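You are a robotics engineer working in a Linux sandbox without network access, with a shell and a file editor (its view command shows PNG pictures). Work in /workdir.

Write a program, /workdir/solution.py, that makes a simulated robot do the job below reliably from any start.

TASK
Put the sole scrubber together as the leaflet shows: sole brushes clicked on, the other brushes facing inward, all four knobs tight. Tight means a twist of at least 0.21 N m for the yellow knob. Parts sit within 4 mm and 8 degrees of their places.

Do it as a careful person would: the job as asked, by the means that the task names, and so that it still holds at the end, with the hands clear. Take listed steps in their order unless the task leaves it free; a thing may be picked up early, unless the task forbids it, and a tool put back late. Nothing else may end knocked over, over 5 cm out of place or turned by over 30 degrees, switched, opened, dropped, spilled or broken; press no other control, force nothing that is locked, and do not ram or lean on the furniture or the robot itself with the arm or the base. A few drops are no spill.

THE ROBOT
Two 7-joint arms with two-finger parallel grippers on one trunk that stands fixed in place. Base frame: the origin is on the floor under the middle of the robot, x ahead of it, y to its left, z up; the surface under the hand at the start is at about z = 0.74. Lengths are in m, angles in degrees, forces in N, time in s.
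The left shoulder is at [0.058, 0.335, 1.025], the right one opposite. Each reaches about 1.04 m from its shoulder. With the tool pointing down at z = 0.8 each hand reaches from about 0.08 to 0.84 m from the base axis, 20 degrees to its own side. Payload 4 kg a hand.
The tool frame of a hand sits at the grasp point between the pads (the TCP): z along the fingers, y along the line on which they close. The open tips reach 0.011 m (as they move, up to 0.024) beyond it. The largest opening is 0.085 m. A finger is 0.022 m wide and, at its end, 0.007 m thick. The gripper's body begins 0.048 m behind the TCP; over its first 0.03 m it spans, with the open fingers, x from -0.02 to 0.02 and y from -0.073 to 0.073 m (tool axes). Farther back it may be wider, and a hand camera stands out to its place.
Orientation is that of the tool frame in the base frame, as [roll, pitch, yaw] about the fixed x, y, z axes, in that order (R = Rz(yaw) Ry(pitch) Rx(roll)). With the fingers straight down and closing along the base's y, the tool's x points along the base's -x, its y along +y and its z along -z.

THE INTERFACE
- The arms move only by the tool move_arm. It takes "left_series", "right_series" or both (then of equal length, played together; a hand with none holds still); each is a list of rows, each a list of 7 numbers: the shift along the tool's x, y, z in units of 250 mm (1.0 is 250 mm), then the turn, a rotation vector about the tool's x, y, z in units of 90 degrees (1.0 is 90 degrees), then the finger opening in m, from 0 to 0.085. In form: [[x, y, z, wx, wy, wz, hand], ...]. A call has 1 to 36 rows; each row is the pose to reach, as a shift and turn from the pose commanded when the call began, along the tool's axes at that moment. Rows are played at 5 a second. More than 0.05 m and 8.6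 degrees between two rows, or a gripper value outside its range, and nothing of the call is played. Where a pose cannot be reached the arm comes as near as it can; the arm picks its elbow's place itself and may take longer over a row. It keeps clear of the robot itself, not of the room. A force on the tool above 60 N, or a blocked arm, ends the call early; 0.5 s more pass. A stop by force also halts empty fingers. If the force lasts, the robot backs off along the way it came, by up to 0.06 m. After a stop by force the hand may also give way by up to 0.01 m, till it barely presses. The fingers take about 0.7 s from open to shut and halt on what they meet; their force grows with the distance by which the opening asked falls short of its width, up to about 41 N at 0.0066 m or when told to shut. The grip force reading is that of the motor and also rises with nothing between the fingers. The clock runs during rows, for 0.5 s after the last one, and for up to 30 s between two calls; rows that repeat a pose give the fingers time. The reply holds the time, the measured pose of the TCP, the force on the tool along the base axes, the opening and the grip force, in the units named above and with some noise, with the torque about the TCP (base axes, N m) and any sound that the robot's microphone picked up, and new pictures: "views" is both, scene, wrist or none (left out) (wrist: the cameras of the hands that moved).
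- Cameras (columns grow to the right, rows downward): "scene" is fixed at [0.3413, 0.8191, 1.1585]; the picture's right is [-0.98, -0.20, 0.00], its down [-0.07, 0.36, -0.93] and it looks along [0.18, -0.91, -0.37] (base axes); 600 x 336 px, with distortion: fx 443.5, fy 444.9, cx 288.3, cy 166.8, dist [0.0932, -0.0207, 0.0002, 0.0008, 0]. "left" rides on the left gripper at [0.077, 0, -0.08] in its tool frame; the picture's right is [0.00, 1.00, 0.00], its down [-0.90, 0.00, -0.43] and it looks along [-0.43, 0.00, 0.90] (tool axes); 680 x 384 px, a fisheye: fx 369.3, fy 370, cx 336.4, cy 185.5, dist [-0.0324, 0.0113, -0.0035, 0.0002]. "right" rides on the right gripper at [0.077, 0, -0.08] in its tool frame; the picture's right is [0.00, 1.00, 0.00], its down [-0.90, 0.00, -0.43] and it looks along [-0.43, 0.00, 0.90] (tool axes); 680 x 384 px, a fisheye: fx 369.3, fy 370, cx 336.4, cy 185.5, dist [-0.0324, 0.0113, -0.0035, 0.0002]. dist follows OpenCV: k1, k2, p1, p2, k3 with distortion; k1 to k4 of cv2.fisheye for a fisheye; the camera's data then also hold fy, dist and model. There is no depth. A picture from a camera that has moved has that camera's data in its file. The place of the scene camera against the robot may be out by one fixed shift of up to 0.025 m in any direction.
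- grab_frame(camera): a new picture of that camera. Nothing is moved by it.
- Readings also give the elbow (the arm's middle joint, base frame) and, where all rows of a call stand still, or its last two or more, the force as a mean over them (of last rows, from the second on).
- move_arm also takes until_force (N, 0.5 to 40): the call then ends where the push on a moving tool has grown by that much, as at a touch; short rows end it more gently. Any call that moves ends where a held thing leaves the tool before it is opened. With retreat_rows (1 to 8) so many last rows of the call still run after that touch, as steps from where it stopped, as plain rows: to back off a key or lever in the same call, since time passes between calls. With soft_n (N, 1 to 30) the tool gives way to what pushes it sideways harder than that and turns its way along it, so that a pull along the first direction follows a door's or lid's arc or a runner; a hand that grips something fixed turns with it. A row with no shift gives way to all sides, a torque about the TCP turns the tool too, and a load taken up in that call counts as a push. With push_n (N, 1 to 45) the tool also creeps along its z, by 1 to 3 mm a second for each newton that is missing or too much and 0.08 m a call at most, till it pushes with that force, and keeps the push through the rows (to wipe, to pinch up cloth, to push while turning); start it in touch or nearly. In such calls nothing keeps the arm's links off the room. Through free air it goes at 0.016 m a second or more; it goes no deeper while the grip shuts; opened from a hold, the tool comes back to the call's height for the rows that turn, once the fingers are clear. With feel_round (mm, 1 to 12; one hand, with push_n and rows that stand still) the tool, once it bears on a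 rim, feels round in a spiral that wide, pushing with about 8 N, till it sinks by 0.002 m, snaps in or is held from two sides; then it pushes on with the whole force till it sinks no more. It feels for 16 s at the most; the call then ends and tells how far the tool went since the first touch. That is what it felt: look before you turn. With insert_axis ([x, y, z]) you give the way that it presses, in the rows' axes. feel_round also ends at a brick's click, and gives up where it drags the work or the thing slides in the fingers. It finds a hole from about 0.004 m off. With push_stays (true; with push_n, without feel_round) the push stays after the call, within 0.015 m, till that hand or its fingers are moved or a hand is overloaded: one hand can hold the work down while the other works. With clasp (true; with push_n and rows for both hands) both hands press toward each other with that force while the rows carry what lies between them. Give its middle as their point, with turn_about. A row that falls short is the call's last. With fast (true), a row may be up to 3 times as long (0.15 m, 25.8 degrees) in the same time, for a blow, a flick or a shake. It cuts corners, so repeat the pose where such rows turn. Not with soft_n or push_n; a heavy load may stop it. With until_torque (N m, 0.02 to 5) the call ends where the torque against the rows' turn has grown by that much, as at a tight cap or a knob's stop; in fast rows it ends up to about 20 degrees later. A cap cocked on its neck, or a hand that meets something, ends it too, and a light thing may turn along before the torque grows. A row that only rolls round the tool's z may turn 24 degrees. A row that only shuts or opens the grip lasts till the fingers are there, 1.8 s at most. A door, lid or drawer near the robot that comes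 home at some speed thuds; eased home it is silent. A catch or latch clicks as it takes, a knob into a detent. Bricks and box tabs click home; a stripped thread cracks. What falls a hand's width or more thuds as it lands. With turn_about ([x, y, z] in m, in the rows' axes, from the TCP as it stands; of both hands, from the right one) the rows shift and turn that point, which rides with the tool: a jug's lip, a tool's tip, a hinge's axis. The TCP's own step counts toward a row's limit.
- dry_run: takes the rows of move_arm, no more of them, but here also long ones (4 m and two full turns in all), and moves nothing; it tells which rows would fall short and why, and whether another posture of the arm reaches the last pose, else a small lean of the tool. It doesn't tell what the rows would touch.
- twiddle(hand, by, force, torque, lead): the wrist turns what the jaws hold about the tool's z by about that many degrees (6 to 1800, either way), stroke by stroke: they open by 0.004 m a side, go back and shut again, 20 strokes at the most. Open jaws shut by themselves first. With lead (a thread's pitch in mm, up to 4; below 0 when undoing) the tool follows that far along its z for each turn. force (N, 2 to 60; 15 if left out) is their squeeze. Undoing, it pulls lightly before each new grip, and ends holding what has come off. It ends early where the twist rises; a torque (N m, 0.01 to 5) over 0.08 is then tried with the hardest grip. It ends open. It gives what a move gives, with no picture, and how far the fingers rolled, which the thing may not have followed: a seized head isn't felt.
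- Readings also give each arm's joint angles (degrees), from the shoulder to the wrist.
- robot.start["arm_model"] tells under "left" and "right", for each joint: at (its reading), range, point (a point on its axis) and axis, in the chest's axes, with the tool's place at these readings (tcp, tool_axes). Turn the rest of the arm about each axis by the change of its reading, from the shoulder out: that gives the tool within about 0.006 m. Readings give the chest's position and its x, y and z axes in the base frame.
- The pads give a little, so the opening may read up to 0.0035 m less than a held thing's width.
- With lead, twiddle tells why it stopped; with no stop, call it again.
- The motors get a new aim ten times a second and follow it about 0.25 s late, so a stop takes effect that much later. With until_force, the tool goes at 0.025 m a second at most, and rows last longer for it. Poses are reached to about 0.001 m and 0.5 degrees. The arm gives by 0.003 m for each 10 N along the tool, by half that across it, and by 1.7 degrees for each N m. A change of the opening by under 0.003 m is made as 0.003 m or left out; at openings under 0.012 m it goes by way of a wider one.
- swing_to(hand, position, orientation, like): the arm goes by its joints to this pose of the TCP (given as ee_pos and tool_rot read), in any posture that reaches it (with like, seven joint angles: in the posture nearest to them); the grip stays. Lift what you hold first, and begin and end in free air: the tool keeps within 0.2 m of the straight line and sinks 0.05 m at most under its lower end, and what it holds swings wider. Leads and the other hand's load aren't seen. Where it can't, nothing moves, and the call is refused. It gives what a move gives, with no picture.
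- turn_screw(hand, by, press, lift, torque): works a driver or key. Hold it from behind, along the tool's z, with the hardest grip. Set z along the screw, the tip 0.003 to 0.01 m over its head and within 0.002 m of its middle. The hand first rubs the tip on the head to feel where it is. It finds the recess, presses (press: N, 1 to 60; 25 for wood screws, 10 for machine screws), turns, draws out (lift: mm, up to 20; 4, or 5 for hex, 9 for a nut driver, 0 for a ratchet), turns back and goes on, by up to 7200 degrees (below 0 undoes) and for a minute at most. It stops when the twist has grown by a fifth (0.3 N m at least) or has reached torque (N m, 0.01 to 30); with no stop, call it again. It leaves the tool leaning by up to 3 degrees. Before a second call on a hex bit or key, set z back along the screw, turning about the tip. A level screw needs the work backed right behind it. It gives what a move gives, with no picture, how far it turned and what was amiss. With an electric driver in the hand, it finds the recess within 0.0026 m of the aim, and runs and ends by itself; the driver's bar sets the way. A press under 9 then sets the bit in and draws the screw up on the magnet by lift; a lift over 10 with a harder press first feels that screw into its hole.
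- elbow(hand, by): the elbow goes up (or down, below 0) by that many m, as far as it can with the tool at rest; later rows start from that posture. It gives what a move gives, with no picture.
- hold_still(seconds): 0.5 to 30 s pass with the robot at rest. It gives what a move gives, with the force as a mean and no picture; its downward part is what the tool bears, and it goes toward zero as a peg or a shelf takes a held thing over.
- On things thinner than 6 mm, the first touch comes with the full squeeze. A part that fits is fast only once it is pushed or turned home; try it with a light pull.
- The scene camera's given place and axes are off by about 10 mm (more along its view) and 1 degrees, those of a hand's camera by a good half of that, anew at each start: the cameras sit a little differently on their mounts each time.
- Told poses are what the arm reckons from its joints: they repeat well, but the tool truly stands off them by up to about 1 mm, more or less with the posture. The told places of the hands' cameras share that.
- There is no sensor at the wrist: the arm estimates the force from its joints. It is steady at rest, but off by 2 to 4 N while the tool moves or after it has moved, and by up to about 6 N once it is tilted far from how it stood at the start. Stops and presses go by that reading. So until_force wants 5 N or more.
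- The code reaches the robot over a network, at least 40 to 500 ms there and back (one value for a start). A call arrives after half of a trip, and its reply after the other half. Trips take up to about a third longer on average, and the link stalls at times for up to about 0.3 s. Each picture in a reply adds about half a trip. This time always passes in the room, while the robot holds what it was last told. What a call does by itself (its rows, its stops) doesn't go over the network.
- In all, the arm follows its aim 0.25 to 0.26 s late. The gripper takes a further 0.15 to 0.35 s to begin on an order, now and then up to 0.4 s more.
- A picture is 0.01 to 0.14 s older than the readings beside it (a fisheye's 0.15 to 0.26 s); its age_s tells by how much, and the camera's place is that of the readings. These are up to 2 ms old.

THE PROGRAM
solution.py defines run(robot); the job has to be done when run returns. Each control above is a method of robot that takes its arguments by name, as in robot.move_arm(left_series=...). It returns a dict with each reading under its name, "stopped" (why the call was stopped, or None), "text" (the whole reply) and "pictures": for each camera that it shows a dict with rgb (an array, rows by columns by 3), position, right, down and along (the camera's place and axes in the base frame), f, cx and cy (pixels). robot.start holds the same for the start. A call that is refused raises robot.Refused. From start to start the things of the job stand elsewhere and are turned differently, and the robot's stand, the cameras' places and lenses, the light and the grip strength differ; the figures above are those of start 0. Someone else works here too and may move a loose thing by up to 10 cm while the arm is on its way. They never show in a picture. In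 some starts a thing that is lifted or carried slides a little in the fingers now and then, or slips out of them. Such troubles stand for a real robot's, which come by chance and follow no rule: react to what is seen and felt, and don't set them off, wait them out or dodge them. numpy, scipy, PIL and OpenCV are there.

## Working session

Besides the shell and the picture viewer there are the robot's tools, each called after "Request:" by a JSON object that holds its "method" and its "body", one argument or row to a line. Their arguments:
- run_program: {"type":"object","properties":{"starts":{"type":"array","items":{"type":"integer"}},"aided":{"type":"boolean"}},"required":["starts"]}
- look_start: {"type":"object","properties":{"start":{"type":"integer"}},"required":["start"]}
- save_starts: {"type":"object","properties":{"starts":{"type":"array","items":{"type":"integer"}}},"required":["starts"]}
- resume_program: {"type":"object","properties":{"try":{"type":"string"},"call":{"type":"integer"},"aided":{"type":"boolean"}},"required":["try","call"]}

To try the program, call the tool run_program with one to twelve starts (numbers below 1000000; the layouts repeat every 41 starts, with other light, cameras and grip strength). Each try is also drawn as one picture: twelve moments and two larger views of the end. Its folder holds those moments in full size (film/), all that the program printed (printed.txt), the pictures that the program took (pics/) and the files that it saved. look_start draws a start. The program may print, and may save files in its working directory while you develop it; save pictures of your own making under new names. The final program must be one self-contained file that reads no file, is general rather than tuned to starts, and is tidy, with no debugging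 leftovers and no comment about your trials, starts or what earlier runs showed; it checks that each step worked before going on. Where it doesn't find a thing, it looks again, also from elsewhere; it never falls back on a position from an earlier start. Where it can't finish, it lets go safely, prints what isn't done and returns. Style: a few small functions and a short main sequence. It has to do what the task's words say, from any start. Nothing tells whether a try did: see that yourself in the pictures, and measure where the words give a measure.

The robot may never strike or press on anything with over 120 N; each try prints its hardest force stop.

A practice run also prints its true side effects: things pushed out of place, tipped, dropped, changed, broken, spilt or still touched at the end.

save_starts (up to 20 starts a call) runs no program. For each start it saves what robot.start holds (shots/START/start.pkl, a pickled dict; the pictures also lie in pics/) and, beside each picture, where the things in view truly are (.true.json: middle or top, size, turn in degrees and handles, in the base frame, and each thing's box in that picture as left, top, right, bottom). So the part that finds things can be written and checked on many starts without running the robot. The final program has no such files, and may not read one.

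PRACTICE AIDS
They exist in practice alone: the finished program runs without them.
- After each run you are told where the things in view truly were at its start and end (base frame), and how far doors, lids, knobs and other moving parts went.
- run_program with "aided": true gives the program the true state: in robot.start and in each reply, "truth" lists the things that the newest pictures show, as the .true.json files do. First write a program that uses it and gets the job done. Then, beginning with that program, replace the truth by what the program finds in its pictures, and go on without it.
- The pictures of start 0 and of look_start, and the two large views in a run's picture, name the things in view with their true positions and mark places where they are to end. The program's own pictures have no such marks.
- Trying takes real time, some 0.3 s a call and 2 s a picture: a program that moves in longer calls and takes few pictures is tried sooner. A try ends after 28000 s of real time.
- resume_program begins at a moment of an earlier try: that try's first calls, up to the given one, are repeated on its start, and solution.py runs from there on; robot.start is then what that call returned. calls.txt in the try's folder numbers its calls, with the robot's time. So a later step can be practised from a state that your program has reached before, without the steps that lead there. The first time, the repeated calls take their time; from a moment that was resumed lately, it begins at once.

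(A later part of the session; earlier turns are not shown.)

```bash
cd /workdir && f() { sed 's/stopped in row [0-9]* (\(left\|right\) hand): it sank and bears again.*now t[h]*/SANK/; s/stopped in row [0-9]* (\(left\|right\) hand): the force on the tool changed.*now l[i]*/TOUCH/; s/the \(left\|right\) tool went since the first touch/went/' | cut -c1-190; }; echo "--14 sole"; grep -B32 "TROUBLE the black sole brush does not" runs/024_start14/log.txt | grep -E "CHECK|INHAND|until|feel|CHOSE" | f; echo "--14 knob"; grep -B14 "#428" runs/024_start14/log.txt | grep -E "CHECK|INHAND|until|feel|CHOSE|twid" | f; echo "--29 knobs"; sed -n '/pick knob/,$p' runs/024_start29/log.txt | grep -E "CHECK base|INHAND|until.*stopped|feel|twid" | f; echo "--24 toe"; sed -n '/mount toe/,/fill_next/p' runs/024_start24/log.txt | grep -E "CHECK|INHAND|until|feel|CHOSE" | f; grep CHOSE runs/024_start29/log.txt | head -8
```

```text
--14 sole
   284 CHECK base moved 2.6 0.4,0.4,2.2 y-0 t1 m1.00/178
   288 INHAND before 1.0,0.4,0.5 y-0 t0 m0.80/191 | seen 0.9,0.4,0.4 y-0 t0 m0.67/42 0.0 
   288 CHECK base moved 0.3 0.4,0.1,2.2 y-0 t1 m0.87/267
   291    #117 move_ l {'until_force': 6} [0.6206, 0.0172, 0.783] [-180, -11, 2] w 0.0281 F [0, -2, 3] TOUCH 
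   308    #118 move_ l {'push_n': 30, 'feel_round': 5} [0.6214, 0.0175, 0.7827] [180, -11, 4] w 0.0281 F [1, -2, 3]  ['went: [0.0006, 0.0004, -0.0003]']
   310 INHAND before 0.7,0.8,-0.3 y1 t-0 m0.80/191 | seen -0.2,0.8,-0.5 y1 t-0 m0.81/42 0.0 
   310 CHECK base moved 0.2 0.4,0.3,2.2 y-0 t1 m0.91/268
   314    #123 move_ l {'until_force': 6} [0.6213, 0.0171, 0.7877] [-180, -11, 3] w 0.0281 F [1, -1, 0] TOUCH 
   332    #124 move_ l {'push_n': 30, 'feel_round': 5} [0.6223, 0.0171, 0.7826] [-180, -11, 4] w 0.0281 F [1, -5, 5]  ['went: [0.001, 0.0001, -0.0001]']
   334 INHAND before 1.9,0.3,-1.1 y-0 t0 m0.80/191 | seen 0.9,0.3,-1.3 y-0 t0 m0.79/56 0.0 
   334 CHECK base moved 0.3 0.4,0.0,2.2 y-0 t1 m0.85/266
   337    #129 move_ l {'until_force': 6} [0.6218, 0.0171, 0.7826] [-180, -11, 3] w 0.0281 F [2, 0, 1] TOUCH 
   354    #130 move_ l {'push_n': 30, 'feel_round': 5} [0.6225, 0.0174, 0.7823] [180, -11, 4] w 0.0281 F [0, -1, 3]  ['went: [0.0005, 0.0001, -0.0003]']
--14 knob
   957 CHECK base moved 0.9 -0.2,2.6,0.0 y0 t0 m0.93/146
   960 INHAND before -1.0,0.8,-2.1 y0 t0 m1.00/100 | seen -2.8,0.7,-2.1 y0 t0 m0.76/34 0.0 
   960 CHECK base moved 0.5 -0.5,2.2,0.0 y0 t0 m0.89/236
   964    #427 move_ l {'until_force': 6} [0.6657, 0.1613, 0.8669] [180, 0, 3] w 0.0283 F [1, -3, -2] TOUCH 
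   971    #428 twidd l {'by': 120} [0.6684, 0.1667, 0.873] [180, 0, -116] w 0.0425 F [0, -1, -2]  ['heard: thud', 'fingers rolled: 120.0', 'strokes: 2']
--29 knobs
  1030 CHECK base moved 1.1 0.3,-0.7,1.1 y-0 t1 m0.98/90
  1033 INHAND before -0.6,-0.1,-0.3 y-0 t0 m1.00/100 | seen 0.6,-0.1,-0.3 y-0 t0 m1.00/34 0.0 
  1033 CHECK base moved 0.3 0.6,-0.8,1.1 y-0 t1 m0.95/171
  1036    #548 move_ r {'until_force': 6} [0.5974, -0.1322, 0.8712] [180, -1, 2] w 0.0284 F [0, -1, 1] TOUCH 
  1044    #549 twidd r {'by': 120} [0.5963, -0.1324, 0.8709] [-179, 0, -118] w 0.0435 F [-1, -1, 1]  ['fingers rolled: 120.0', 'strokes: 2']
  1071 CHECK base moved 1.8 -1.1,-0.1,1.1 y-0 t1 m0.55/99
  1073 INHAND before -0.7,0.4,0.0 y-0 t-1 m1.00/100 | seen -0.8,0.4,0.0 y-0 t-1 m0.94/33 0.0 
  1073 CHECK base moved 0.2 -1.0,-0.3,1.1 y-0 t1 m0.79/126
  1076    #569 move_ l {'until_force': 6} [0.5893, 0.0555, 0.8695] [179, -1, 2] w 0.0284 F [1, -1, -3] TOUCH 
  1084    #570 twidd l {'by': 120} [0.5883, 0.0568, 0.8755] [-179, 0, -118] w 0.0429 F [-2, -2, 0]  ['fingers rolled: 120.0', 'strokes: 2']
  1110 CHECK base moved 1.2 0.1,-0.8,1.1 y-0 t1 m0.94/133
  1112 INHAND before 0.9,0.4,0.2 y0 t-0 m1.00/100 | seen 1.3,0.4,0.2 y0 t-0 m0.97/34 0.0 
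  1112 CHECK base moved 0.3 -0.1,-0.8,1.1 y-0 t1 m0.89/237
  1115    #589 move_ r {'until_force': 6} [0.7008, -0.1288, 0.8689] [180, 0, 2] w 0.0284 F [1, -1, -1] TOUCH 
  1123    #590 twidd r {'by': 120} [0.6985, -0.1304, 0.8728] [-179, 0, -118] w 0.0429 F [-2, 0, 0]  ['fingers rolled: 120.0', 'strokes: 2']
  1156    #605 move_ r {'until_force': 6} [0.4984, 0.001, 0.771] [-180, -10, -30] w 0.0289 F [0, -1, 2] stopped in row 10 (right hand): the force on the tool changed by as much as was asked;
  1183 CHECK base moved 1.6 -1.2,0.4,1.1 y-0 t1 m0.91/150
  1186 INHAND before -2.2,0.1,0.2 y1 t-0 m1.00/100 | seen -1.5,0.1,0.2 y1 t-0 m0.94/35 0.0 
  1186 CHECK base moved 0.5 -1.6,0.1,1.1 y-0 t1 m0.89/229
  1188    #625 move_ l {'until_force': 6} [0.6928, 0.06, 0.8711] [-180, 0, 2] w 0.0289 F [-3, -1, 1] TOUCH 
  1196    #626 twidd l {'by': 120} [0.693, 0.0614, 0.871] [-179, 0, -118] w 0.0429 F [-2, 0, -1]  ['fingers rolled: 120.0', 'strokes: 2']
--24 toe
   352 CHECK base moved 1.2 -0.3,1.2,0.0 y-0 t0 m0.88/113
   356 INHAND before -1.8,-2.9,1.5 y0 t-1 m0.81/390 | seen -2.0,0.4,2.6 y0 t3 m0.84/117 3.6 TAKEN
   356 CHECK base moved 0.6 0.3,1.3,0.0 y-0 t0 m0.82/139
   359    #135 move_ l {'until_force': 6} [0.6579, 0.0371, 0.8611] [-180, 33, 95] w 0.032 F [-2, 0, 0] TOUCH 
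   366    #136 move_ l {'push_n': 8, 'feel_round': 5} [0.6548, 0.0408, 0.8405] [178, 42, 93] w 0.032 F [-1, 0, 1] SANK ['went: [-0.0029, 0.0026, -0.0143]']
   118 CHOSE cream sole brush [0.685 0.283 0.756] left pitch 0 cost 0.8 
   158 CHOSE black sole brush [0.709 0.198 0.756] left pitch 0 cost 0.8 
   187 CHOSE black sole brush [0.46  0.    0.756] right pitch 10 cost 1.0 
   222 CHOSE black sole brush [0.46  0.    0.756] right pitch 10 cost 1.0 
   250 CHOSE black sole brush [0.46  0.    0.756] right pitch 10 cost 1.0 
   279 CHOSE black sole brush [0.46  0.    0.756] right pitch 10 cost 1.0 
   307 CHOSE black sole brush [0.46  0.    0.756] right pitch 10 cost 1.0 
   335 CHOSE black sole brush [0.46  0.    0.756] right pitch 10 cost 1.0 
```

```bash
cd /workdir && cat make.sh && wc -l src/*.py && cat src/a_head.py src/b_parts.py
```

```text
#!/bin/bash
# make.sh [dev]  -> solution.py
cd /workdir
cat src/[a-y]_*.py > solution.py
if [ -n "$1" ]; then cat dev/common.py dev/debug.py >> solution.py; echo "$2" >> solution.py; fi
python3 -m py_compile solution.py && wc -l solution.py
   82 src/a_head.py
  173 src/b_parts.py
  261 src/c_vision.py
  150 src/d_arm.py
  101 src/e_plan.py
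  102 src/f_bench.py
  276 src/g_job.py
 1145 total
"""Puts the sole scrubber together with two arms, in the order of its leaflet."""
from collections import namedtuple
from functools import lru_cache
from itertools import islice, product

import cv2
import numpy as np
from numpy.linalg import inv, norm
from scipy.spatial.transform import Rotation

TABLE = 0.74
HOVER = 0.857       # what hangs above this height clears the posts
TRANSIT = 0.93      # swings begin and end above this height
WIDEST = 0.085
ATTEMPTS = 8
LOW, HIGH = np.array([0.36, -0.54]), np.array([0.9, 0.46])      # the part of the bench that is searched
X, Y, UP = np.eye(3)


class Trouble(Exception):
    """A step did not work out."""


def require(condition, complaint):
    if not condition:
        raise Trouble(complaint)


# ---------------------------------------------------------------- geometry

def unit(vector):
    return np.asarray(vector, float) / max(norm(vector), 1e-9)


def rot(axis, degrees):
    return cv2.Rodrigues(unit(axis) * np.radians(degrees))[0]


def pose(position=(0, 0, 0), turn=np.eye(3)):
    matrix = np.eye(4)
    matrix[:3, :3], matrix[:3, 3] = turn, position
    return matrix


def carry(frame, points):
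    return np.asarray(points) @ frame[:3, :3].T + frame[:3, 3]


def shifted(frame, shift):
    return pose(frame[:3, 3] + shift, frame[:3, :3])


def backed(tool, distance):
    return shifted(tool, -distance * tool[:3, 2])


def turned(frame, axis, degrees, about):
    """The frame turned round an axis through a point."""
    return pose(about, rot(axis, degrees)) @ shifted(frame, -about)


def turn_between(a, b):
    return np.degrees(norm(cv2.Rodrigues(a[:3, :3].T @ b[:3, :3])[0]))


def gap(a, b):
    return norm(a[:3, 3] - b[:3, 3])


def tilt(frame):
    return np.degrees(np.arccos(np.clip(frame[2, 2], -1, 1)))


def down(yaw, pitch=0.0):
    """Fingers down, camera on the side of yaw, fingertips leaning toward that side by pitch."""
    return rot(UP, yaw) @ np.diag([1.0, -1.0, -1.0]) @ rot(Y, pitch)


def ramp(value, low, high):
    return np.clip((value - low) / (high - low), 0, 1)


# ---------------------------------------------------------------- the parts

class Solid:
    """An upright prism of one colour; its size and the middle of its underside are given in mm."""

    def __init__(self, colour, size, foot=(0, 0, 0), sides=4):
        self.colour, self.half, self.flat = colour, np.array(size) / 2000, size[2] == 0
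        self.middle = np.array(foot) / 1000 + UP * self.half[2]
        angles = (np.arange(sides) + (sides == 4) / 2) * 2 * np.pi / sides
        ring = np.c_[np.cos(angles), np.sin(angles), 0 * angles] * (2 ** 0.5 if sides == 4 else 1)
        self.corners = self.middle + np.r_[ring - UP, ring + UP] * self.half
        grid = np.array(list(product(*(np.linspace(-1, 1, int(length / 6) + 2) for length in size))))
        skin = grid[np.abs(grid).max(1) == 1]
        if sides != 4:
            skin[:, :2] /= np.maximum(norm(skin[:, :2], axis=1), 1)[:, None]
        self.skin = self.middle + skin * self.half


def spot(colour, diameter, place):
    return Solid(colour, (diameter, diameter, 0), place, 12)


POSTS = [(x, y) for y in (40, -64) for x in (-94.5, 94.5)]
STUDS = [(x, y) for y in (33, -57) for x in (0, -47, 47)]
MODELS = {
    'base': [Solid('green', (224, 220, 13)), Solid('green', (111, 26, 39), (0, 93, 0)),
             spot('hole', 12, (-47, -98, 13.5)), spot('hole', 12, (47, -98, 13.5)), spot('pale', 14, (0, -98, 13.5)),
             *[Solid(None, (8, 8, 104), (x, y, 0)) for x, y in POSTS]],
    'holder': [Solid('black', (108, 30, 20))],
    'cream sole brush': [Solid('cream', (29, 150, 14)), Solid('cream', (24, 145, 21), (0, 0, 12))],
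    'black sole brush': [Solid('black', (29, 150, 13)), Solid('black', (23, 143, 21), (0, 0, 12))],
    'toe brush': [Solid('wood', (90, 13, 85)), Solid('red', (76, 18, 37), (0, -15.5, 42))],
    'sleeve': [spot('bore', 11, (0, 0, 38)), Solid(None, (20, 20, 38), sides=12)],
    'side brush': [Solid('wood', (22, 147, 39.5), (-14, 0, 0)), Solid('blue', (27, 136, 31), (11, 0, 4)),
                   spot('hole', 11, (-14, -52, 39.5)), spot('hole', 11, (-14, 52, 39.5))],
    'knob': [Solid('yellow', (33, 33, 12), (0, 0, 7), 6), Solid('yellow', (21, 21, 7), sides=12),
             spot('hole', 9, (0, 0, 19))],
}
BASE, HOLDER, CREAM, BLACK, TOE, SLEEVE, SIDE, KNOB = MODELS
PERIOD = {HOLDER: 180, CREAM: 180, BLACK: 180, SLEEVE: 30, KNOB: 60}      # a turn that leaves it looking the same
RESTS = {TOE: [rot(X, lean) for lean in (0, 45, 67, 90)]}
ON_TABLE = np.eye(6)[:, [0, 1, 5]]

# The leaflet: each part, its place on the base, and how far it slides down into that place.
Seat = namedtuple('Seat', 'kind frame slide')
LEAFLET = [Seat(kind, pose(np.array(place) / 1000, rot(UP, yaw)), slide / 1000) for kind, place, yaw, slide in [
    (CREAM, (0, -12, 14), 0, 7),
    *[(BLACK, (x, -12, 14), 0, 7) for x in (47, -47)],
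    (TOE, (0, 93, 18), 0, 22),
    *[(SLEEVE, (x, y, 14), 0, 90) for x, y in POSTS],
    *[(SIDE, (x, -12, 53), yaw, 51) for x, yaw in ((80.5, 180), (-80.5, 0))],
    *[(KNOB, (x, y, 93), 0, 11) for x, y in POSTS]]]


class Part:
    """A thing of a kind at a pose; freedom holds the shifts and turns by which a fit may move it."""

    def __init__(self, kind, frame, solids=None):
        self.kind, self.frame, self.solids = kind, frame, solids or MODELS[kind]
        self.freedom = np.eye(6) if kind == TOE else ON_TABLE
        self.hits = self.shown = 0

    @property
    def match(self):
        return self.hits / max(self.shown, 1)

    @property
    def corners(self):
        return carry(self.frame, np.vstack([solid.corners for solid in self.solids]))

    @property
    def skin(self):
        return carry(self.frame, np.vstack([solid.skin for solid in self.solids if not solid.flat]))

    @property
    def middle(self):
        corners = self.corners
        return (corners.min(0) + corners.max(0)) / 2

    def distance(self, points):
        """How near the points come to the boxes round its solids; below 0 inside."""
        local = carry(inv(self.frame), np.reshape(points, (-1, 3)))
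        return min((np.abs(local - solid.middle) - solid.half).max(1).min(initial=1) for solid in self.solids)


def resting(kind, turn, place=(0, 0)):
    """A part turned like that, lying on the table with its middle over place."""
    part = Part(kind, pose(turn=turn))
    part.frame[:3, 3] = *(place[:2] - part.middle[:2]), TABLE - part.corners[:, 2].min()
    return part


def twins(kind, frame):
    """The poses in which a part lies just as it does in this one."""
    return [frame @ pose(turn=rot(UP, turn)) for turn in range(0, 360, PERIOD.get(kind, 360))]


def finger_reach(opening):
    """How far the fingertips stand beyond the TCP."""
    return 0.057 * np.sqrt(1 - ((opening / 2 - 0.0055) / 0.057) ** 2) - 0.033


@lru_cache(maxsize=None)
def hand_solids(millimetres):
    """Boxes round a gripper at that opening: six for the fingers, then its palm, wrist and camera."""
    half, tip = millimetres / 2, finger_reach(millimetres / 1000) * 1000
    knuckle = max(half + 32, 50)
    finger = [(22, half + 9, tip - 20, tip), (24, half + 15, tip - 40, tip - 20), (38, knuckle, -48, tip - 40)]
    return [*[Solid(None, (width, outer - half, front - back), (0, side * (outer + half) / 2, back))
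              for width, outer, back, front in finger for side in (1, -1)],
            Solid(None, (40, 2 * max(knuckle, 60), 120), (0, 0, -168)),
            Solid(None, (84, 84, 180), (0, 0, -248)), Solid(None, (60, 50, 62), (70, 0, -130))]


def hand(tool, opening):
    return Part('hand', tool, hand_solids(round(opening * 1000)))


# ---------------------------------------------------------------- grips

# A grip: the tool's pose in the part's frame, the width between the pads, and the opening on the way in.
Grip = namedtuple('Grip', 'frame width opening cost makeshift', defaults=[False])

# The yaw of a pinch, the width between its pads, how high its fingertips end, and where it may take hold (mm).
PINCHES = {CREAM: (90, 28, 3, [(0, 0), (0, 12), (0, -12)]),
           TOE: (0, 32, 55, [(x, -9.5) for x in (0, 20, -20, 31, -31)]),
           SLEEVE: (0, 20, 21, [(0, 0)]),
           SIDE: (90, 50, 12, [(0, 0), (0, 15), (0, -15)]),
           KNOB: (90, 31, 6, [(0, 0)])}
PINCHES[BLACK] = PINCHES[CREAM]
TOE_BACK = 0.007      # from the middle of the toe brush's plate to its back


@lru_cache(maxsize=None)
def pinches(kind):
    """Grips from the top of a part, upright or leaning round the line on which the fingers close."""
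    yaw, width, lowest, places = PINCHES[kind]
    grips, skin = [], Part(kind, np.eye(4)).skin
    for pitch, (rank, place), flip in product((0, 10, -10, 20, -20, 30, -30, 42, -42), enumerate(places), (0, 180)):
        turn = down(yaw + flip, pitch)
        pad = np.array([*place, lowest + np.abs(turn[2]) @ (11, 0, 10)]) / 1000
        frame = pose(pad - turn[:, 2] * (finger_reach(width / 1000) - 0.01), turn)
        if Part('hand', frame, hand_solids(width)[6:]).distance(skin) > 0.004:
            grips.append(Grip(frame, width / 1000, width / 1000 + 0.01, abs(pitch) / 30 + 0.3 * bool(rank)))
    return grips


@lru_cache(maxsize=None)
def makeshifts(kind):
    """Pinches that are good only for moving a brush that is far off or hemmed in: askew, high up or near an end."""
    grips = []
    for grip, roll in product(pinches(kind)[:2], (10, -10, 20, -20)):
        slope = np.sin(np.radians(abs(roll)))
        frame = shifted(grip.frame @ turned(np.eye(4), X, roll, UP * 0.012), UP * slope * 0.025)
        grips.append(Grip(frame, grip.width + slope * 0.008, grip.opening + slope * 0.03, 2 + abs(roll) / 10, True))
    for grip, (along, up) in product(pinches(kind)[::3] if kind != TOE else [], ((0, 0.014), (0.04, 0), (-0.04, 0))):
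        grips.append(grip._replace(frame=shifted(grip.frame, (0, along, up)), cost=grip.cost + 2, makeshift=True))
    return grips


@lru_cache(maxsize=None)
def spans():
    """Grips on the back of the toe brush, across its whole length, which the fingers only just span."""
    return [Grip(pose((x, TOE_BACK - 0.009 + finger_reach(WIDEST), 0.0425), rot(X, -90) @ down(yaw)),
                 WIDEST, WIDEST, 1 + abs(x) * 80) for x in (0, 0.008, -0.008, 0.016, -0.016) for yaw in (0, 180)]


def grips_on(part):
    if part.kind in (SLEEVE, KNOB):
        return pinches(part.kind)
    return pinches(part.kind) + makeshifts(part.kind) + (spans() if part.kind == TOE and tilt(part.frame) > 55 else [])
```

```bash
cd /workdir && cat src/c_vision.py src/d_arm.py
```

```text
# ---------------------------------------------------------------- seeing

class Lens:
    """What is learnt about a hand camera: how it sits on its mount, and its colour cast."""

    def __init__(self):
        self.offset, self.white = np.zeros(6), None


class View:
    """One picture of a hand camera, as maps of how much each pixel shows each colour."""

    def __init__(self, picture, lens, gripper):
        self.picture, self.lens = picture, lens
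        self.told = np.array([picture['right'], picture['down'], picture['along']], float).T
        self.free = np.ones(picture['rgb'].shape[:2], np.float32)
        for solid in gripper.solids[:7]:
            shadow = self.pixels(carry(gripper.frame, solid.skin))
            cv2.fillConvexPoly(self.free, cv2.convexHull(shadow.astype(np.int32)), 0)
        self.free = cv2.erode(self.free, np.ones((5, 5) if lens.offset.any() else (25, 25)))
        self.colours = self.sort_colours()

    @property
    def centre(self):
        return self.picture['position'] + self.told @ self.lens.offset[:3]

    @property
    def axes(self):
        return self.told @ cv2.Rodrigues(self.lens.offset[3:])[0]

    def pixels(self, points):
        local, picture = (points - self.centre) @ self.axes, self.picture
        radius = np.hypot(local[..., 0], local[..., 1]) + 1e-9
        angle = np.minimum(np.arctan2(radius, local[..., 2]), 1.5)
        scale = angle * np.polyval([*picture['dist'][::-1], 1], angle * angle) / radius
        return local[..., :2] * scale[..., None] * (picture['f'], picture['fy']) + (picture['cx'], picture['cy'])

    def table_colour(self, logs):
        pixels = self.pixels(plane((0.42, -0.3), (0.8, 0.24), 0.005, TABLE))
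        seen = read(logs, pixels)[read(self.free, pixels) == 1]
        return np.median(seen[seen.min(1) >= np.percentile(seen.min(1), 60)], 0)

    def sort_colours(self):
        logs = np.log(cv2.GaussianBlur(self.picture['rgb'].astype(np.float32) + 10, (0, 0), 0.7))
        if self.lens.white is None:
            self.lens.white = self.table_colour(logs)
        logs -= self.lens.white
        light, red, blue = logs.mean(2), logs[..., 0] - logs[..., 1], logs[..., 2] - logs[..., 1]
        tint = np.hypot(red, blue)
        pale, hole = ramp(tint, 0.22, 0.12) * ramp(light, -0.5, -0.2), dark_spots(np.exp(light))
        rim = 1 - cv2.dilate(hole, np.ones((3, 3)))
        return {
            'green': ramp(-red, 0.06, 0.24) * ramp(-blue, -0.02, 0.06),
            'yellow': ramp(-blue, 0.1, 0.65) * ramp(cv2.erode(blue, np.ones((5, 5))), -0.5, -0.6),
            'wood': ramp(-blue, 0.08, 0.26) * ramp(red, 0.02, 0.12) * ramp(red, 0.5, 0.38) * ramp(blue, -0.68, -0.55),
            'red': ramp(red + blue, 0.08, 0.35) * ramp(red, 0.08, 0.25),
            'blue': ramp(blue, 0.14, 0.34) * ramp(light, -0.3, -0.6),
            'black': ramp(np.exp(light), 0.6, 0.3) * ramp(tint, 0.22, 0.12),
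            'cream': ramp(blur(red - blue, 1), 0.04, 0.12) * ramp(tint, 0.32, 0.24) * ramp(light, 0.15, 0.0),
            'bore': hole * ramp(blur(pale * rim, 2) / (blur(rim, 2) + 1e-6), 0.3, 0.6),
            'hole': hole,
            'pale': pale,
        }


def read(image, pixels):
    return cv2.remap(image, pixels.astype(np.float32), None, cv2.INTER_LINEAR)


def blur(image, sigma):
    return cv2.GaussianBlur(image, (0, 0), sigma)


def plane(low, high, cell, height):
    """A level grid of points; rows run along x, columns along y."""
    axes = [np.arange(low[i], high[i], cell) for i in (0, 1)]
    return np.stack(np.meshgrid(*axes, height, indexing='ij'), -1)[:, :, 0]


def dark_spots(grey):
    """How much each pixel belongs to a small round patch that is darker than what surrounds it."""
    spots = np.zeros_like(grey)
    for size in (17, 45):
        dark = ramp(grey / cv2.morphologyEx(grey, cv2.MORPH_CLOSE, np.ones((size, size))), 0.85, 0.5)
        _, labels, boxes, _ = cv2.connectedComponentsWithStats((dark > 0.5).astype(np.uint8))
        longest = boxes[:, 2:4].max(1)
        compact = (longest < size) & (boxes[:, 4] > 0.3 * longest ** 2)
        spots = np.maximum(spots, dark * cv2.dilate(compact[labels].astype(np.uint8), np.ones((5, 5))))
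    return spots


def hidden(eye, points, part, solid, others):
    """Which points of a solid other solids hide from the eye, or merge with by having its colour."""
    blocks = [(other, block) for other in {part, *others} for block in other.solids
              if not block.flat and not (other is part and block is solid)]
    if not blocks:
        return np.zeros(len(points), bool)
    axes = np.array([other.frame[:3, :3] for other, _ in blocks])
    middles = np.array([carry(other.frame, block.middle) for other, block in blocks])
    halves = np.array([block.half * (1 if len(block.corners) == 8 else (0.85, 0.85, 1)) for _, block in blocks]) - 3e-4
    start, rays = (eye - middles)[:, None] @ axes, (points - eye) @ axes + 1e-9
    near, far = (-halves[:, None] - start) / rays, (halves[:, None] - start) / rays
    enter, leave = np.minimum(near, far).max(2), np.maximum(near, far).min(2)
    alike = np.array([[block.colour == solid.colour] for _, block in blocks])
    return ((enter < leave) & (leave > 0) & ((enter < 0.995) | alike)).any(0)


def outline(view, part, solid, others):
    """Points of the solid's outline that the view shows, with their pixels and outward directions."""
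    corners = carry(part.frame, solid.corners)
    local = (corners - view.centre) @ view.axes
    if local[:, 2].min() < 0.01 or (solid.flat and unit(view.centre - corners[0]) @ part.frame[:3, 2] < 0.3):
        return [], [], []
    hull = corners[cv2.convexHull((local[:, :2] / local[:, 2:]).astype(np.float32), returnPoints=False).ravel()]
    sides = np.roll(hull, -1, 0) - hull
    counts = np.ceil(norm(sides, axis=1) / 0.004 + 1e-6).astype(int)
    along = np.repeat(sides, counts, 0)
    points = np.repeat(hull, counts, 0) + along * np.concatenate([(np.arange(n) + 0.5) / n for n in counts])[:, None]
    pixels = view.pixels(points)
    outward = (view.pixels(points + along * 0.01) - pixels)[:, ::-1] * (1, -1)
    outward /= norm(outward, axis=1)[:, None] + 1e-9
    shown = read(view.free, pixels[:, None] + outward[:, None] * [[-3], [3]]).min(1) == 1
    if shown.any():
        shown[shown] = ~hidden(view.centre, points[shown], part, solid, others)
    return points[shown], pixels[shown], outward[shown]


def edge_misses(view, part, others, reach):
    """Outline points, their outward directions, and how many pixels farther out the colour really ends."""
    found = [(np.zeros((0, 3)), np.zeros((0, 2)), np.zeros(0))]
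    steps = np.arange(-reach - 2, reach + 2.25, 0.5)
    places = steps[4:-4] + 0.25
    for solid in part.solids:
        points, pixels, outward = outline(view, part, solid, others) if solid.colour else ([], [], [])
        if len(points):
            total = np.cumsum(read(view.colours[solid.colour], pixels[:, None] + outward[:, None] * steps[:, None]), 1)
            drop = (2 * total[:, 4:-4] - total[:, :-8] - total[:, 8:]) / 4
            best = np.argmax(drop - 0.2 * np.abs(places) / reach, 1)
            near = np.maximum(drop, 0) ** 4 * (np.abs(places - places[best, None]) < 1.6) + 1e-12
            misses = (near * places).sum(1) / near.sum(1) + 0.5
            found.append((points, outward, np.where(drop.max(1) > 0.35, misses, np.nan)))
    return [np.concatenate(column) for column in zip(*found)]


def fit(parts, views, others=(), reaches=(10, 7, 4, 3), lens=None):
    """Moves the parts, and the lens if one is given, till their outlines lie on the edges in the views."""
    ends = np.cumsum([6] + [part.freedom.shape[1] for part in parts])
    stiffness = np.diag([1e5] * 3 + [100] * 3)
    for reach in reaches:
        normal, pull = np.zeros((ends[-1], ends[-1])), np.zeros(ends[-1])
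        normal[:6, :6] = stiffness / 10
        for part, first, last in zip(parts, ends, ends[1:]):
            normal[first:last, first:last] = part.freedom.T @ stiffness @ part.freedom
            part.hits = part.shown = 0
            for view in views:
                points, outward, misses = edge_misses(view, part, others, reach)
                part.hits += np.sum(np.abs(misses) < max(2, 0.4 / norm(view.centre - part.middle)))
                part.shown += len(misses)
                points, outward, misses = (column[np.isfinite(misses)] for column in (points, outward, misses))
                nudged = view.pixels(points + np.eye(3)[:, None] * 1e-4) - view.pixels(points)
                slope = (nudged * outward).sum(2).T / 1e-4
                rows = np.zeros((len(points), ends[-1]))
                rows[:, first:last] = np.c_[slope, np.cross(points - part.middle, slope)] @ part.freedom
                if lens:
                    rows[:, :6] = -np.c_[slope @ view.told, np.cross(points - view.centre, slope) @ view.axes]
                weighted = rows.T / (1 + (misses / (reach / 3)) ** 2)
                normal += weighted @ rows
                pull += weighted @ misses
        step = np.linalg.solve(normal, pull)
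        for part, first, last in zip(parts, ends, ends[1:]):
            twist = part.freedom @ step[first:last]
            part.frame = shifted(turned(part.frame, twist[3:], np.degrees(norm(twist[3:])), part.middle), twist[:3])
        if lens:
            lens.offset = lens.offset + step[:6]


def top_map(views, colour, grid):
    """How much of a colour the views show at the points of a grid; views from above count most."""
    total = weights = 0
    for view in views:
        pixels, rays = view.pixels(grid), view.centre - grid
        weight = (read(view.free, pixels) == 1) * (rays[..., 2] / norm(rays, axis=2)) ** 4
        total, weights = total + weight * read(view.colours[colour], pixels), weights + weight
    return (total / (weights + 1e-6)).astype(np.float32)


def paint(image, points, corner, cell):
    """Marks the convex area that the points span on a map seen from above."""
    cells = np.round((points[:, :2] - corner)[:, ::-1] / cell * 16).astype(np.int32)
    return cv2.fillConvexPoly(image, cv2.convexHull(cells), 1, shift=4)


def stencil(part, colour, cell):
    """Weights for a top map: plus on the part's solids of that colour, minus on a band round them."""
    size = int(np.abs(part.corners[:, :2]).max() / cell) + 6
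    inside = np.zeros((2 * size + 1, 2 * size + 1), np.uint8)
    for solid in part.solids:
        if solid.colour == colour:
            paint(inside, carry(part.frame, solid.corners), -size * cell, cell)
    band = cv2.dilate(inside, np.ones((9, 9))) - cv2.dilate(inside, np.ones((3, 3)))
    return (inside / inside.sum() - band / band.sum()).astype(np.float32)


def sightings(kind, rest, views, low=LOW, high=HIGH):
    """Rough poses of parts of a kind that rest like that between two corners of the bench, the likeliest first."""
    cell = {BASE: 0.005, SLEEVE: 0.0015}.get(kind, 0.0025)
    model = resting(kind, rest)
    telling = model.solids[:2 if kind in (SIDE, TOE) and tilt(model.frame) < 1 else 1]
    grid = plane(low, high, cell, carry(model.frame, telling[-1].middle)[2])
    maps = {solid.colour: top_map(views, solid.colour, grid) for solid in telling}
    yaws = np.arange(0, PERIOD.get(kind, 360), 30 if kind == SLEEVE else 10)
    scores = np.array([np.min([cv2.filter2D(top, -1, stencil(resting(kind, rot(UP, yaw) @ rest), colour, cell),
                                            borderType=cv2.BORDER_CONSTANT) for colour, top in maps.items()], 0)
                       for yaw in yaws])
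    while scores.max() > 0.2:
        turn, row, column = np.unravel_index(scores.argmax(), scores.shape)
        yield resting(kind, rot(UP, yaws[turn]) @ rest, grid[row, column])
        alike = np.abs((yaws - yaws[turn] + 180) % 360 - 180) < (45 if kind == TOE else 361)
        room = int(0.02 / cell)
        scores[alike, max(row - room, 0):row + room + 1, max(column - room, 0):column + room + 1] = 0


def merit(part, views):
    """How well a fitted part explains the views; the toe brush's bristles tell its head from its foot."""
    score = part.hits / (part.shown + 10)
    if part.kind == TOE:
        bristles = carry(part.frame, part.solids[1].skin)[None]
        score += 2 * np.mean([read(view.colours['red'], view.pixels(bristles)).mean() for view in views])
    return score


def find(kind, count, views, known, low=LOW, high=HIGH):
    """Up to so many parts of a kind that the views show besides the known ones."""
    def new(part, others):
        alike = [other for other in others if other.solids[0].colour == part.solids[0].colour]
        return all(other.distance(part.middle) > 0.008 for other in alike)

    tried, found = [], []
    for rest in RESTS.get(kind, [np.eye(3)]):
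        fresh = (part for part in islice(sightings(kind, rest, views, low, high), 60) if new(part, known))
        tried += islice(fresh, count + 4)
    for part in tried:
        fit([part], views, known)
    for part in sorted(tried, key=lambda part: -merit(part, views)):
        if part.match > 0.55 and part.shown > 8 and new(part, known + found):
            found.append(part)
    return found[:count]


def calibrate(lens, views, rough):
    """Learns how a lens sits from its views of the base, and returns the base; each quarter turn is tried."""
    trials = []
    for turn in (0, 90, 180, 270):
        base, lens.offset = Part(BASE, rough.frame @ pose(turn=rot(UP, turn))), np.zeros(6)
        fit([base], views, reaches=(24, 14))
        fit([base], views, reaches=(20, 14, 10, 7, 4, 3), lens=lens)
        trials.append((base, lens.offset))
    base, lens.offset = max(trials, key=lambda trial: trial[0].match)
    return base


# ---------------------------------------------------------------- the arms

class Arm:
    UPPER, FORE, HAND, STRETCH = 0.421, 0.314, 0.31, 0.722

    def __init__(self, robot, side):
        self.robot, self.side, self.sign = robot, side, 1 if side == 'left' else -1
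        self.shoulder = np.array([0.06, 0.335 * self.sign, 1.025])
        self.lens, self.opening, self.parked, self.heard = Lens(), WIDEST, False, ''
        self.part = self.grip = self.hold = None      # what it holds, by which grip, and how that lies in the tool
        self.note(robot.start)

    def note(self, reply):
        turn = Rotation.from_euler('xyz', reply[self.side + '_tool_rot'], degrees=True).as_matrix()
        self.tool, self.width = pose(reply[self.side + '_ee_pos'], turn), reply[self.side + '_grip_width']
        self.heard += ' '.join(line for line in reply['text'].splitlines() if line.startswith('heard'))
        if self.part:
            self.part.frame = self.tool @ self.hold

    def call(self, control, **arguments):
        """Runs a control and returns why it stopped early, if it did."""
        try:
            reply = getattr(self.robot, control)(**arguments)
        except self.robot.Refused as refusal:
            raise Trouble(f'{control} was refused: {refusal}') from refusal
        self.parked = False
        self.note(reply)
        return reply['stopped']

    def wrist(self, tool):
        return tool[:3, 3] - self.HAND * tool[:3, 2] - self.shoulder

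    def joints(self, tool):
        """The joint angles for a pose, with the elbow up."""
        x, y, z = wrist = self.wrist(tool)
        a, b, c = self.UPPER, self.FORE, norm(wrist)
        bearing, elbow = np.arctan2(y, x), np.arccos(np.clip((c * c - a * a - b * b) / (2 * a * b), -1, 1))
        lean = np.arccos(z / c) - np.arctan2(b * np.sin(elbow), a + b * np.cos(elbow))
        rest = (rot(UP, np.degrees(bearing)) @ rot(Y, np.degrees(lean + elbow))).T @ tool[:3, :3]
        return np.degrees([-self.sign * bearing, lean, 0, elbow, self.sign * np.arctan2(rest[1, 2], rest[0, 2]),
                           np.arccos(np.clip(rest[2, 2], -1, 1)), self.sign * np.arctan2(-rest[2, 1], rest[2, 0])])

    def strain(self, tool):
        """Near 0 for an easy pose, 1 at the edge of what the arm can do, and infinite beyond."""
        if norm(self.wrist(tool)) > self.STRETCH:
            return np.inf
        elbow, roll, bend, twist = np.abs(self.joints(tool)[3:])
        room = min(elbow - 21, 140 - elbow, 150 - roll, bend - 15, 112 - bend, (165 - twist) / 2)
        return 1 / (1 + room / 10) if room > 0 else np.inf

    def gripper(self):
        return hand(self.tool, self.width)

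    def look(self):
        return View(self.robot.grab_frame(camera=self.side)['pictures'][self.side], self.lens, self.gripper())

    def follow(self, poses, **options):
        """Plays poses of the tool as rows."""
        steps = inv(self.tool) @ np.array(poses)
        turns = Rotation.from_matrix(steps[:, :3, :3]).as_rotvec(degrees=True)
        rows = np.c_[steps[:, :3, 3] / 0.25, turns / 90, np.full(len(steps), self.opening)]
        return self.call('move_arm', **{self.side + '_series': rows.tolist()}, **options)

    def line(self, goal, stride):
        count = int(min(34, max(gap(self.tool, goal) / stride, turn_between(self.tool, goal) / 6))) + 1
        turn = cv2.Rodrigues(self.tool[:3, :3].T @ goal[:3, :3])[0]
        return [pose(self.tool[:3, 3] * (1 - share) + goal[:3, 3] * share,
                     self.tool[:3, :3] @ cv2.Rodrigues(turn * share)[0])
                for share in np.arange(1, count + 1) / count] + [goal]

    def move(self, goal, stride=0.025):
        """Goes straight to a pose through free air, and once more if it ends beside it."""
        for _ in range(2):
            stopped = self.follow(self.line(goal, stride))
            require(not stopped, f'the {self.side} arm was stopped: {stopped}')
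            if gap(self.tool, goal) < 0.003:
                break
        require(gap(self.tool, goal) < 0.01, f'the {self.side} arm fell short')

    def feel(self, goal, force=6):
        """Goes slowly toward a pose, and tells whether it touched something on the way."""
        return bool(self.follow(self.line(goal, 0.004), until_force=force))

    def press(self, force, **options):
        """Pushes straight down."""
        return self.follow([self.tool] * 4, push_n=force, insert_axis=(-self.tool[2, :3]).tolist(), **options)

    def fingers(self, opening):
        self.opening = float(np.clip(opening, 0, WIDEST))
        self.follow([self.tool])

    def spread(self, opening):
        if abs(self.opening - opening) > 0.002:
            self.fingers(opening)

    def swing(self, tool):
        angles = Rotation.from_matrix(tool[:3, :3]).as_euler('xyz', degrees=True)
        stopped = self.call('swing_to', hand=self.side, position=tool[:3, 3].tolist(), orientation=angles.tolist(),
                            like=self.joints(tool).tolist())
        require(not stopped, f'the swing of the {self.side} arm was stopped: {stopped}')

    def above(self, tool, height):
        """The pose raised till all that the hand carries is that high, and drawn in if the arm needs it."""
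        things = [hand(tool, self.width)] + ([Part(self.part.kind, tool @ self.hold)] if self.part else [])
        tool = shifted(tool, UP * max(height - min(thing.corners[:, 2].min() for thing in things), 0))
        wrist = self.wrist(tool)
        excess = norm(wrist[:2]) - np.sqrt((self.STRETCH - 0.0005) ** 2 - wrist[2] ** 2)
        return shifted(tool, -unit(wrist * (1, 1, 0)) * max(excess, 0))

    def rise(self):
        for height in (HOVER, TRANSIT):
            goal = self.above(self.tool, height)
            if goal[2, 3] - self.tool[2, 3] > 0.005:
                self.move(goal)

    def travel(self, tool):
        """Goes up, and over to a pose high above the given one."""
        self.rise()
        self.swing(self.above(tool, TRANSIT))
        self.check_hold()

    def park(self):
        if not self.parked:
            self.travel(pose((0.36, 0.5 * self.sign, 1.1), down(30 * self.sign)))
            self.parked = True

    def reach_for(self, part, grip):
        goal = part.frame @ grip.frame
        self.feel(goal)
        require(gap(self.tool, goal) < 0.005, f'the fingers met something by the {part.kind}')

    def grasp(self, part, grip):
        self.fingers(grip.width - 0.012)
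        self.part, self.grip, self.hold = part, grip, inv(grip.frame)
        self.hold[2, 3] = (inv(self.tool) @ part.frame)[2, 3]
        self.check_hold()

    def held_grip(self):
        return self.grip._replace(frame=inv(self.hold))

    def check_hold(self):
        if self.part and abs(self.width - self.grip.width) > (0.008 if self.grip.makeshift else 0.004):
            kind, self.part = self.part.kind, None
            raise Trouble(f'the {kind} is not in the fingers as it should be')

    def let_go(self, room=0.009):
        self.part = None
        self.fingers(self.width + room)
```

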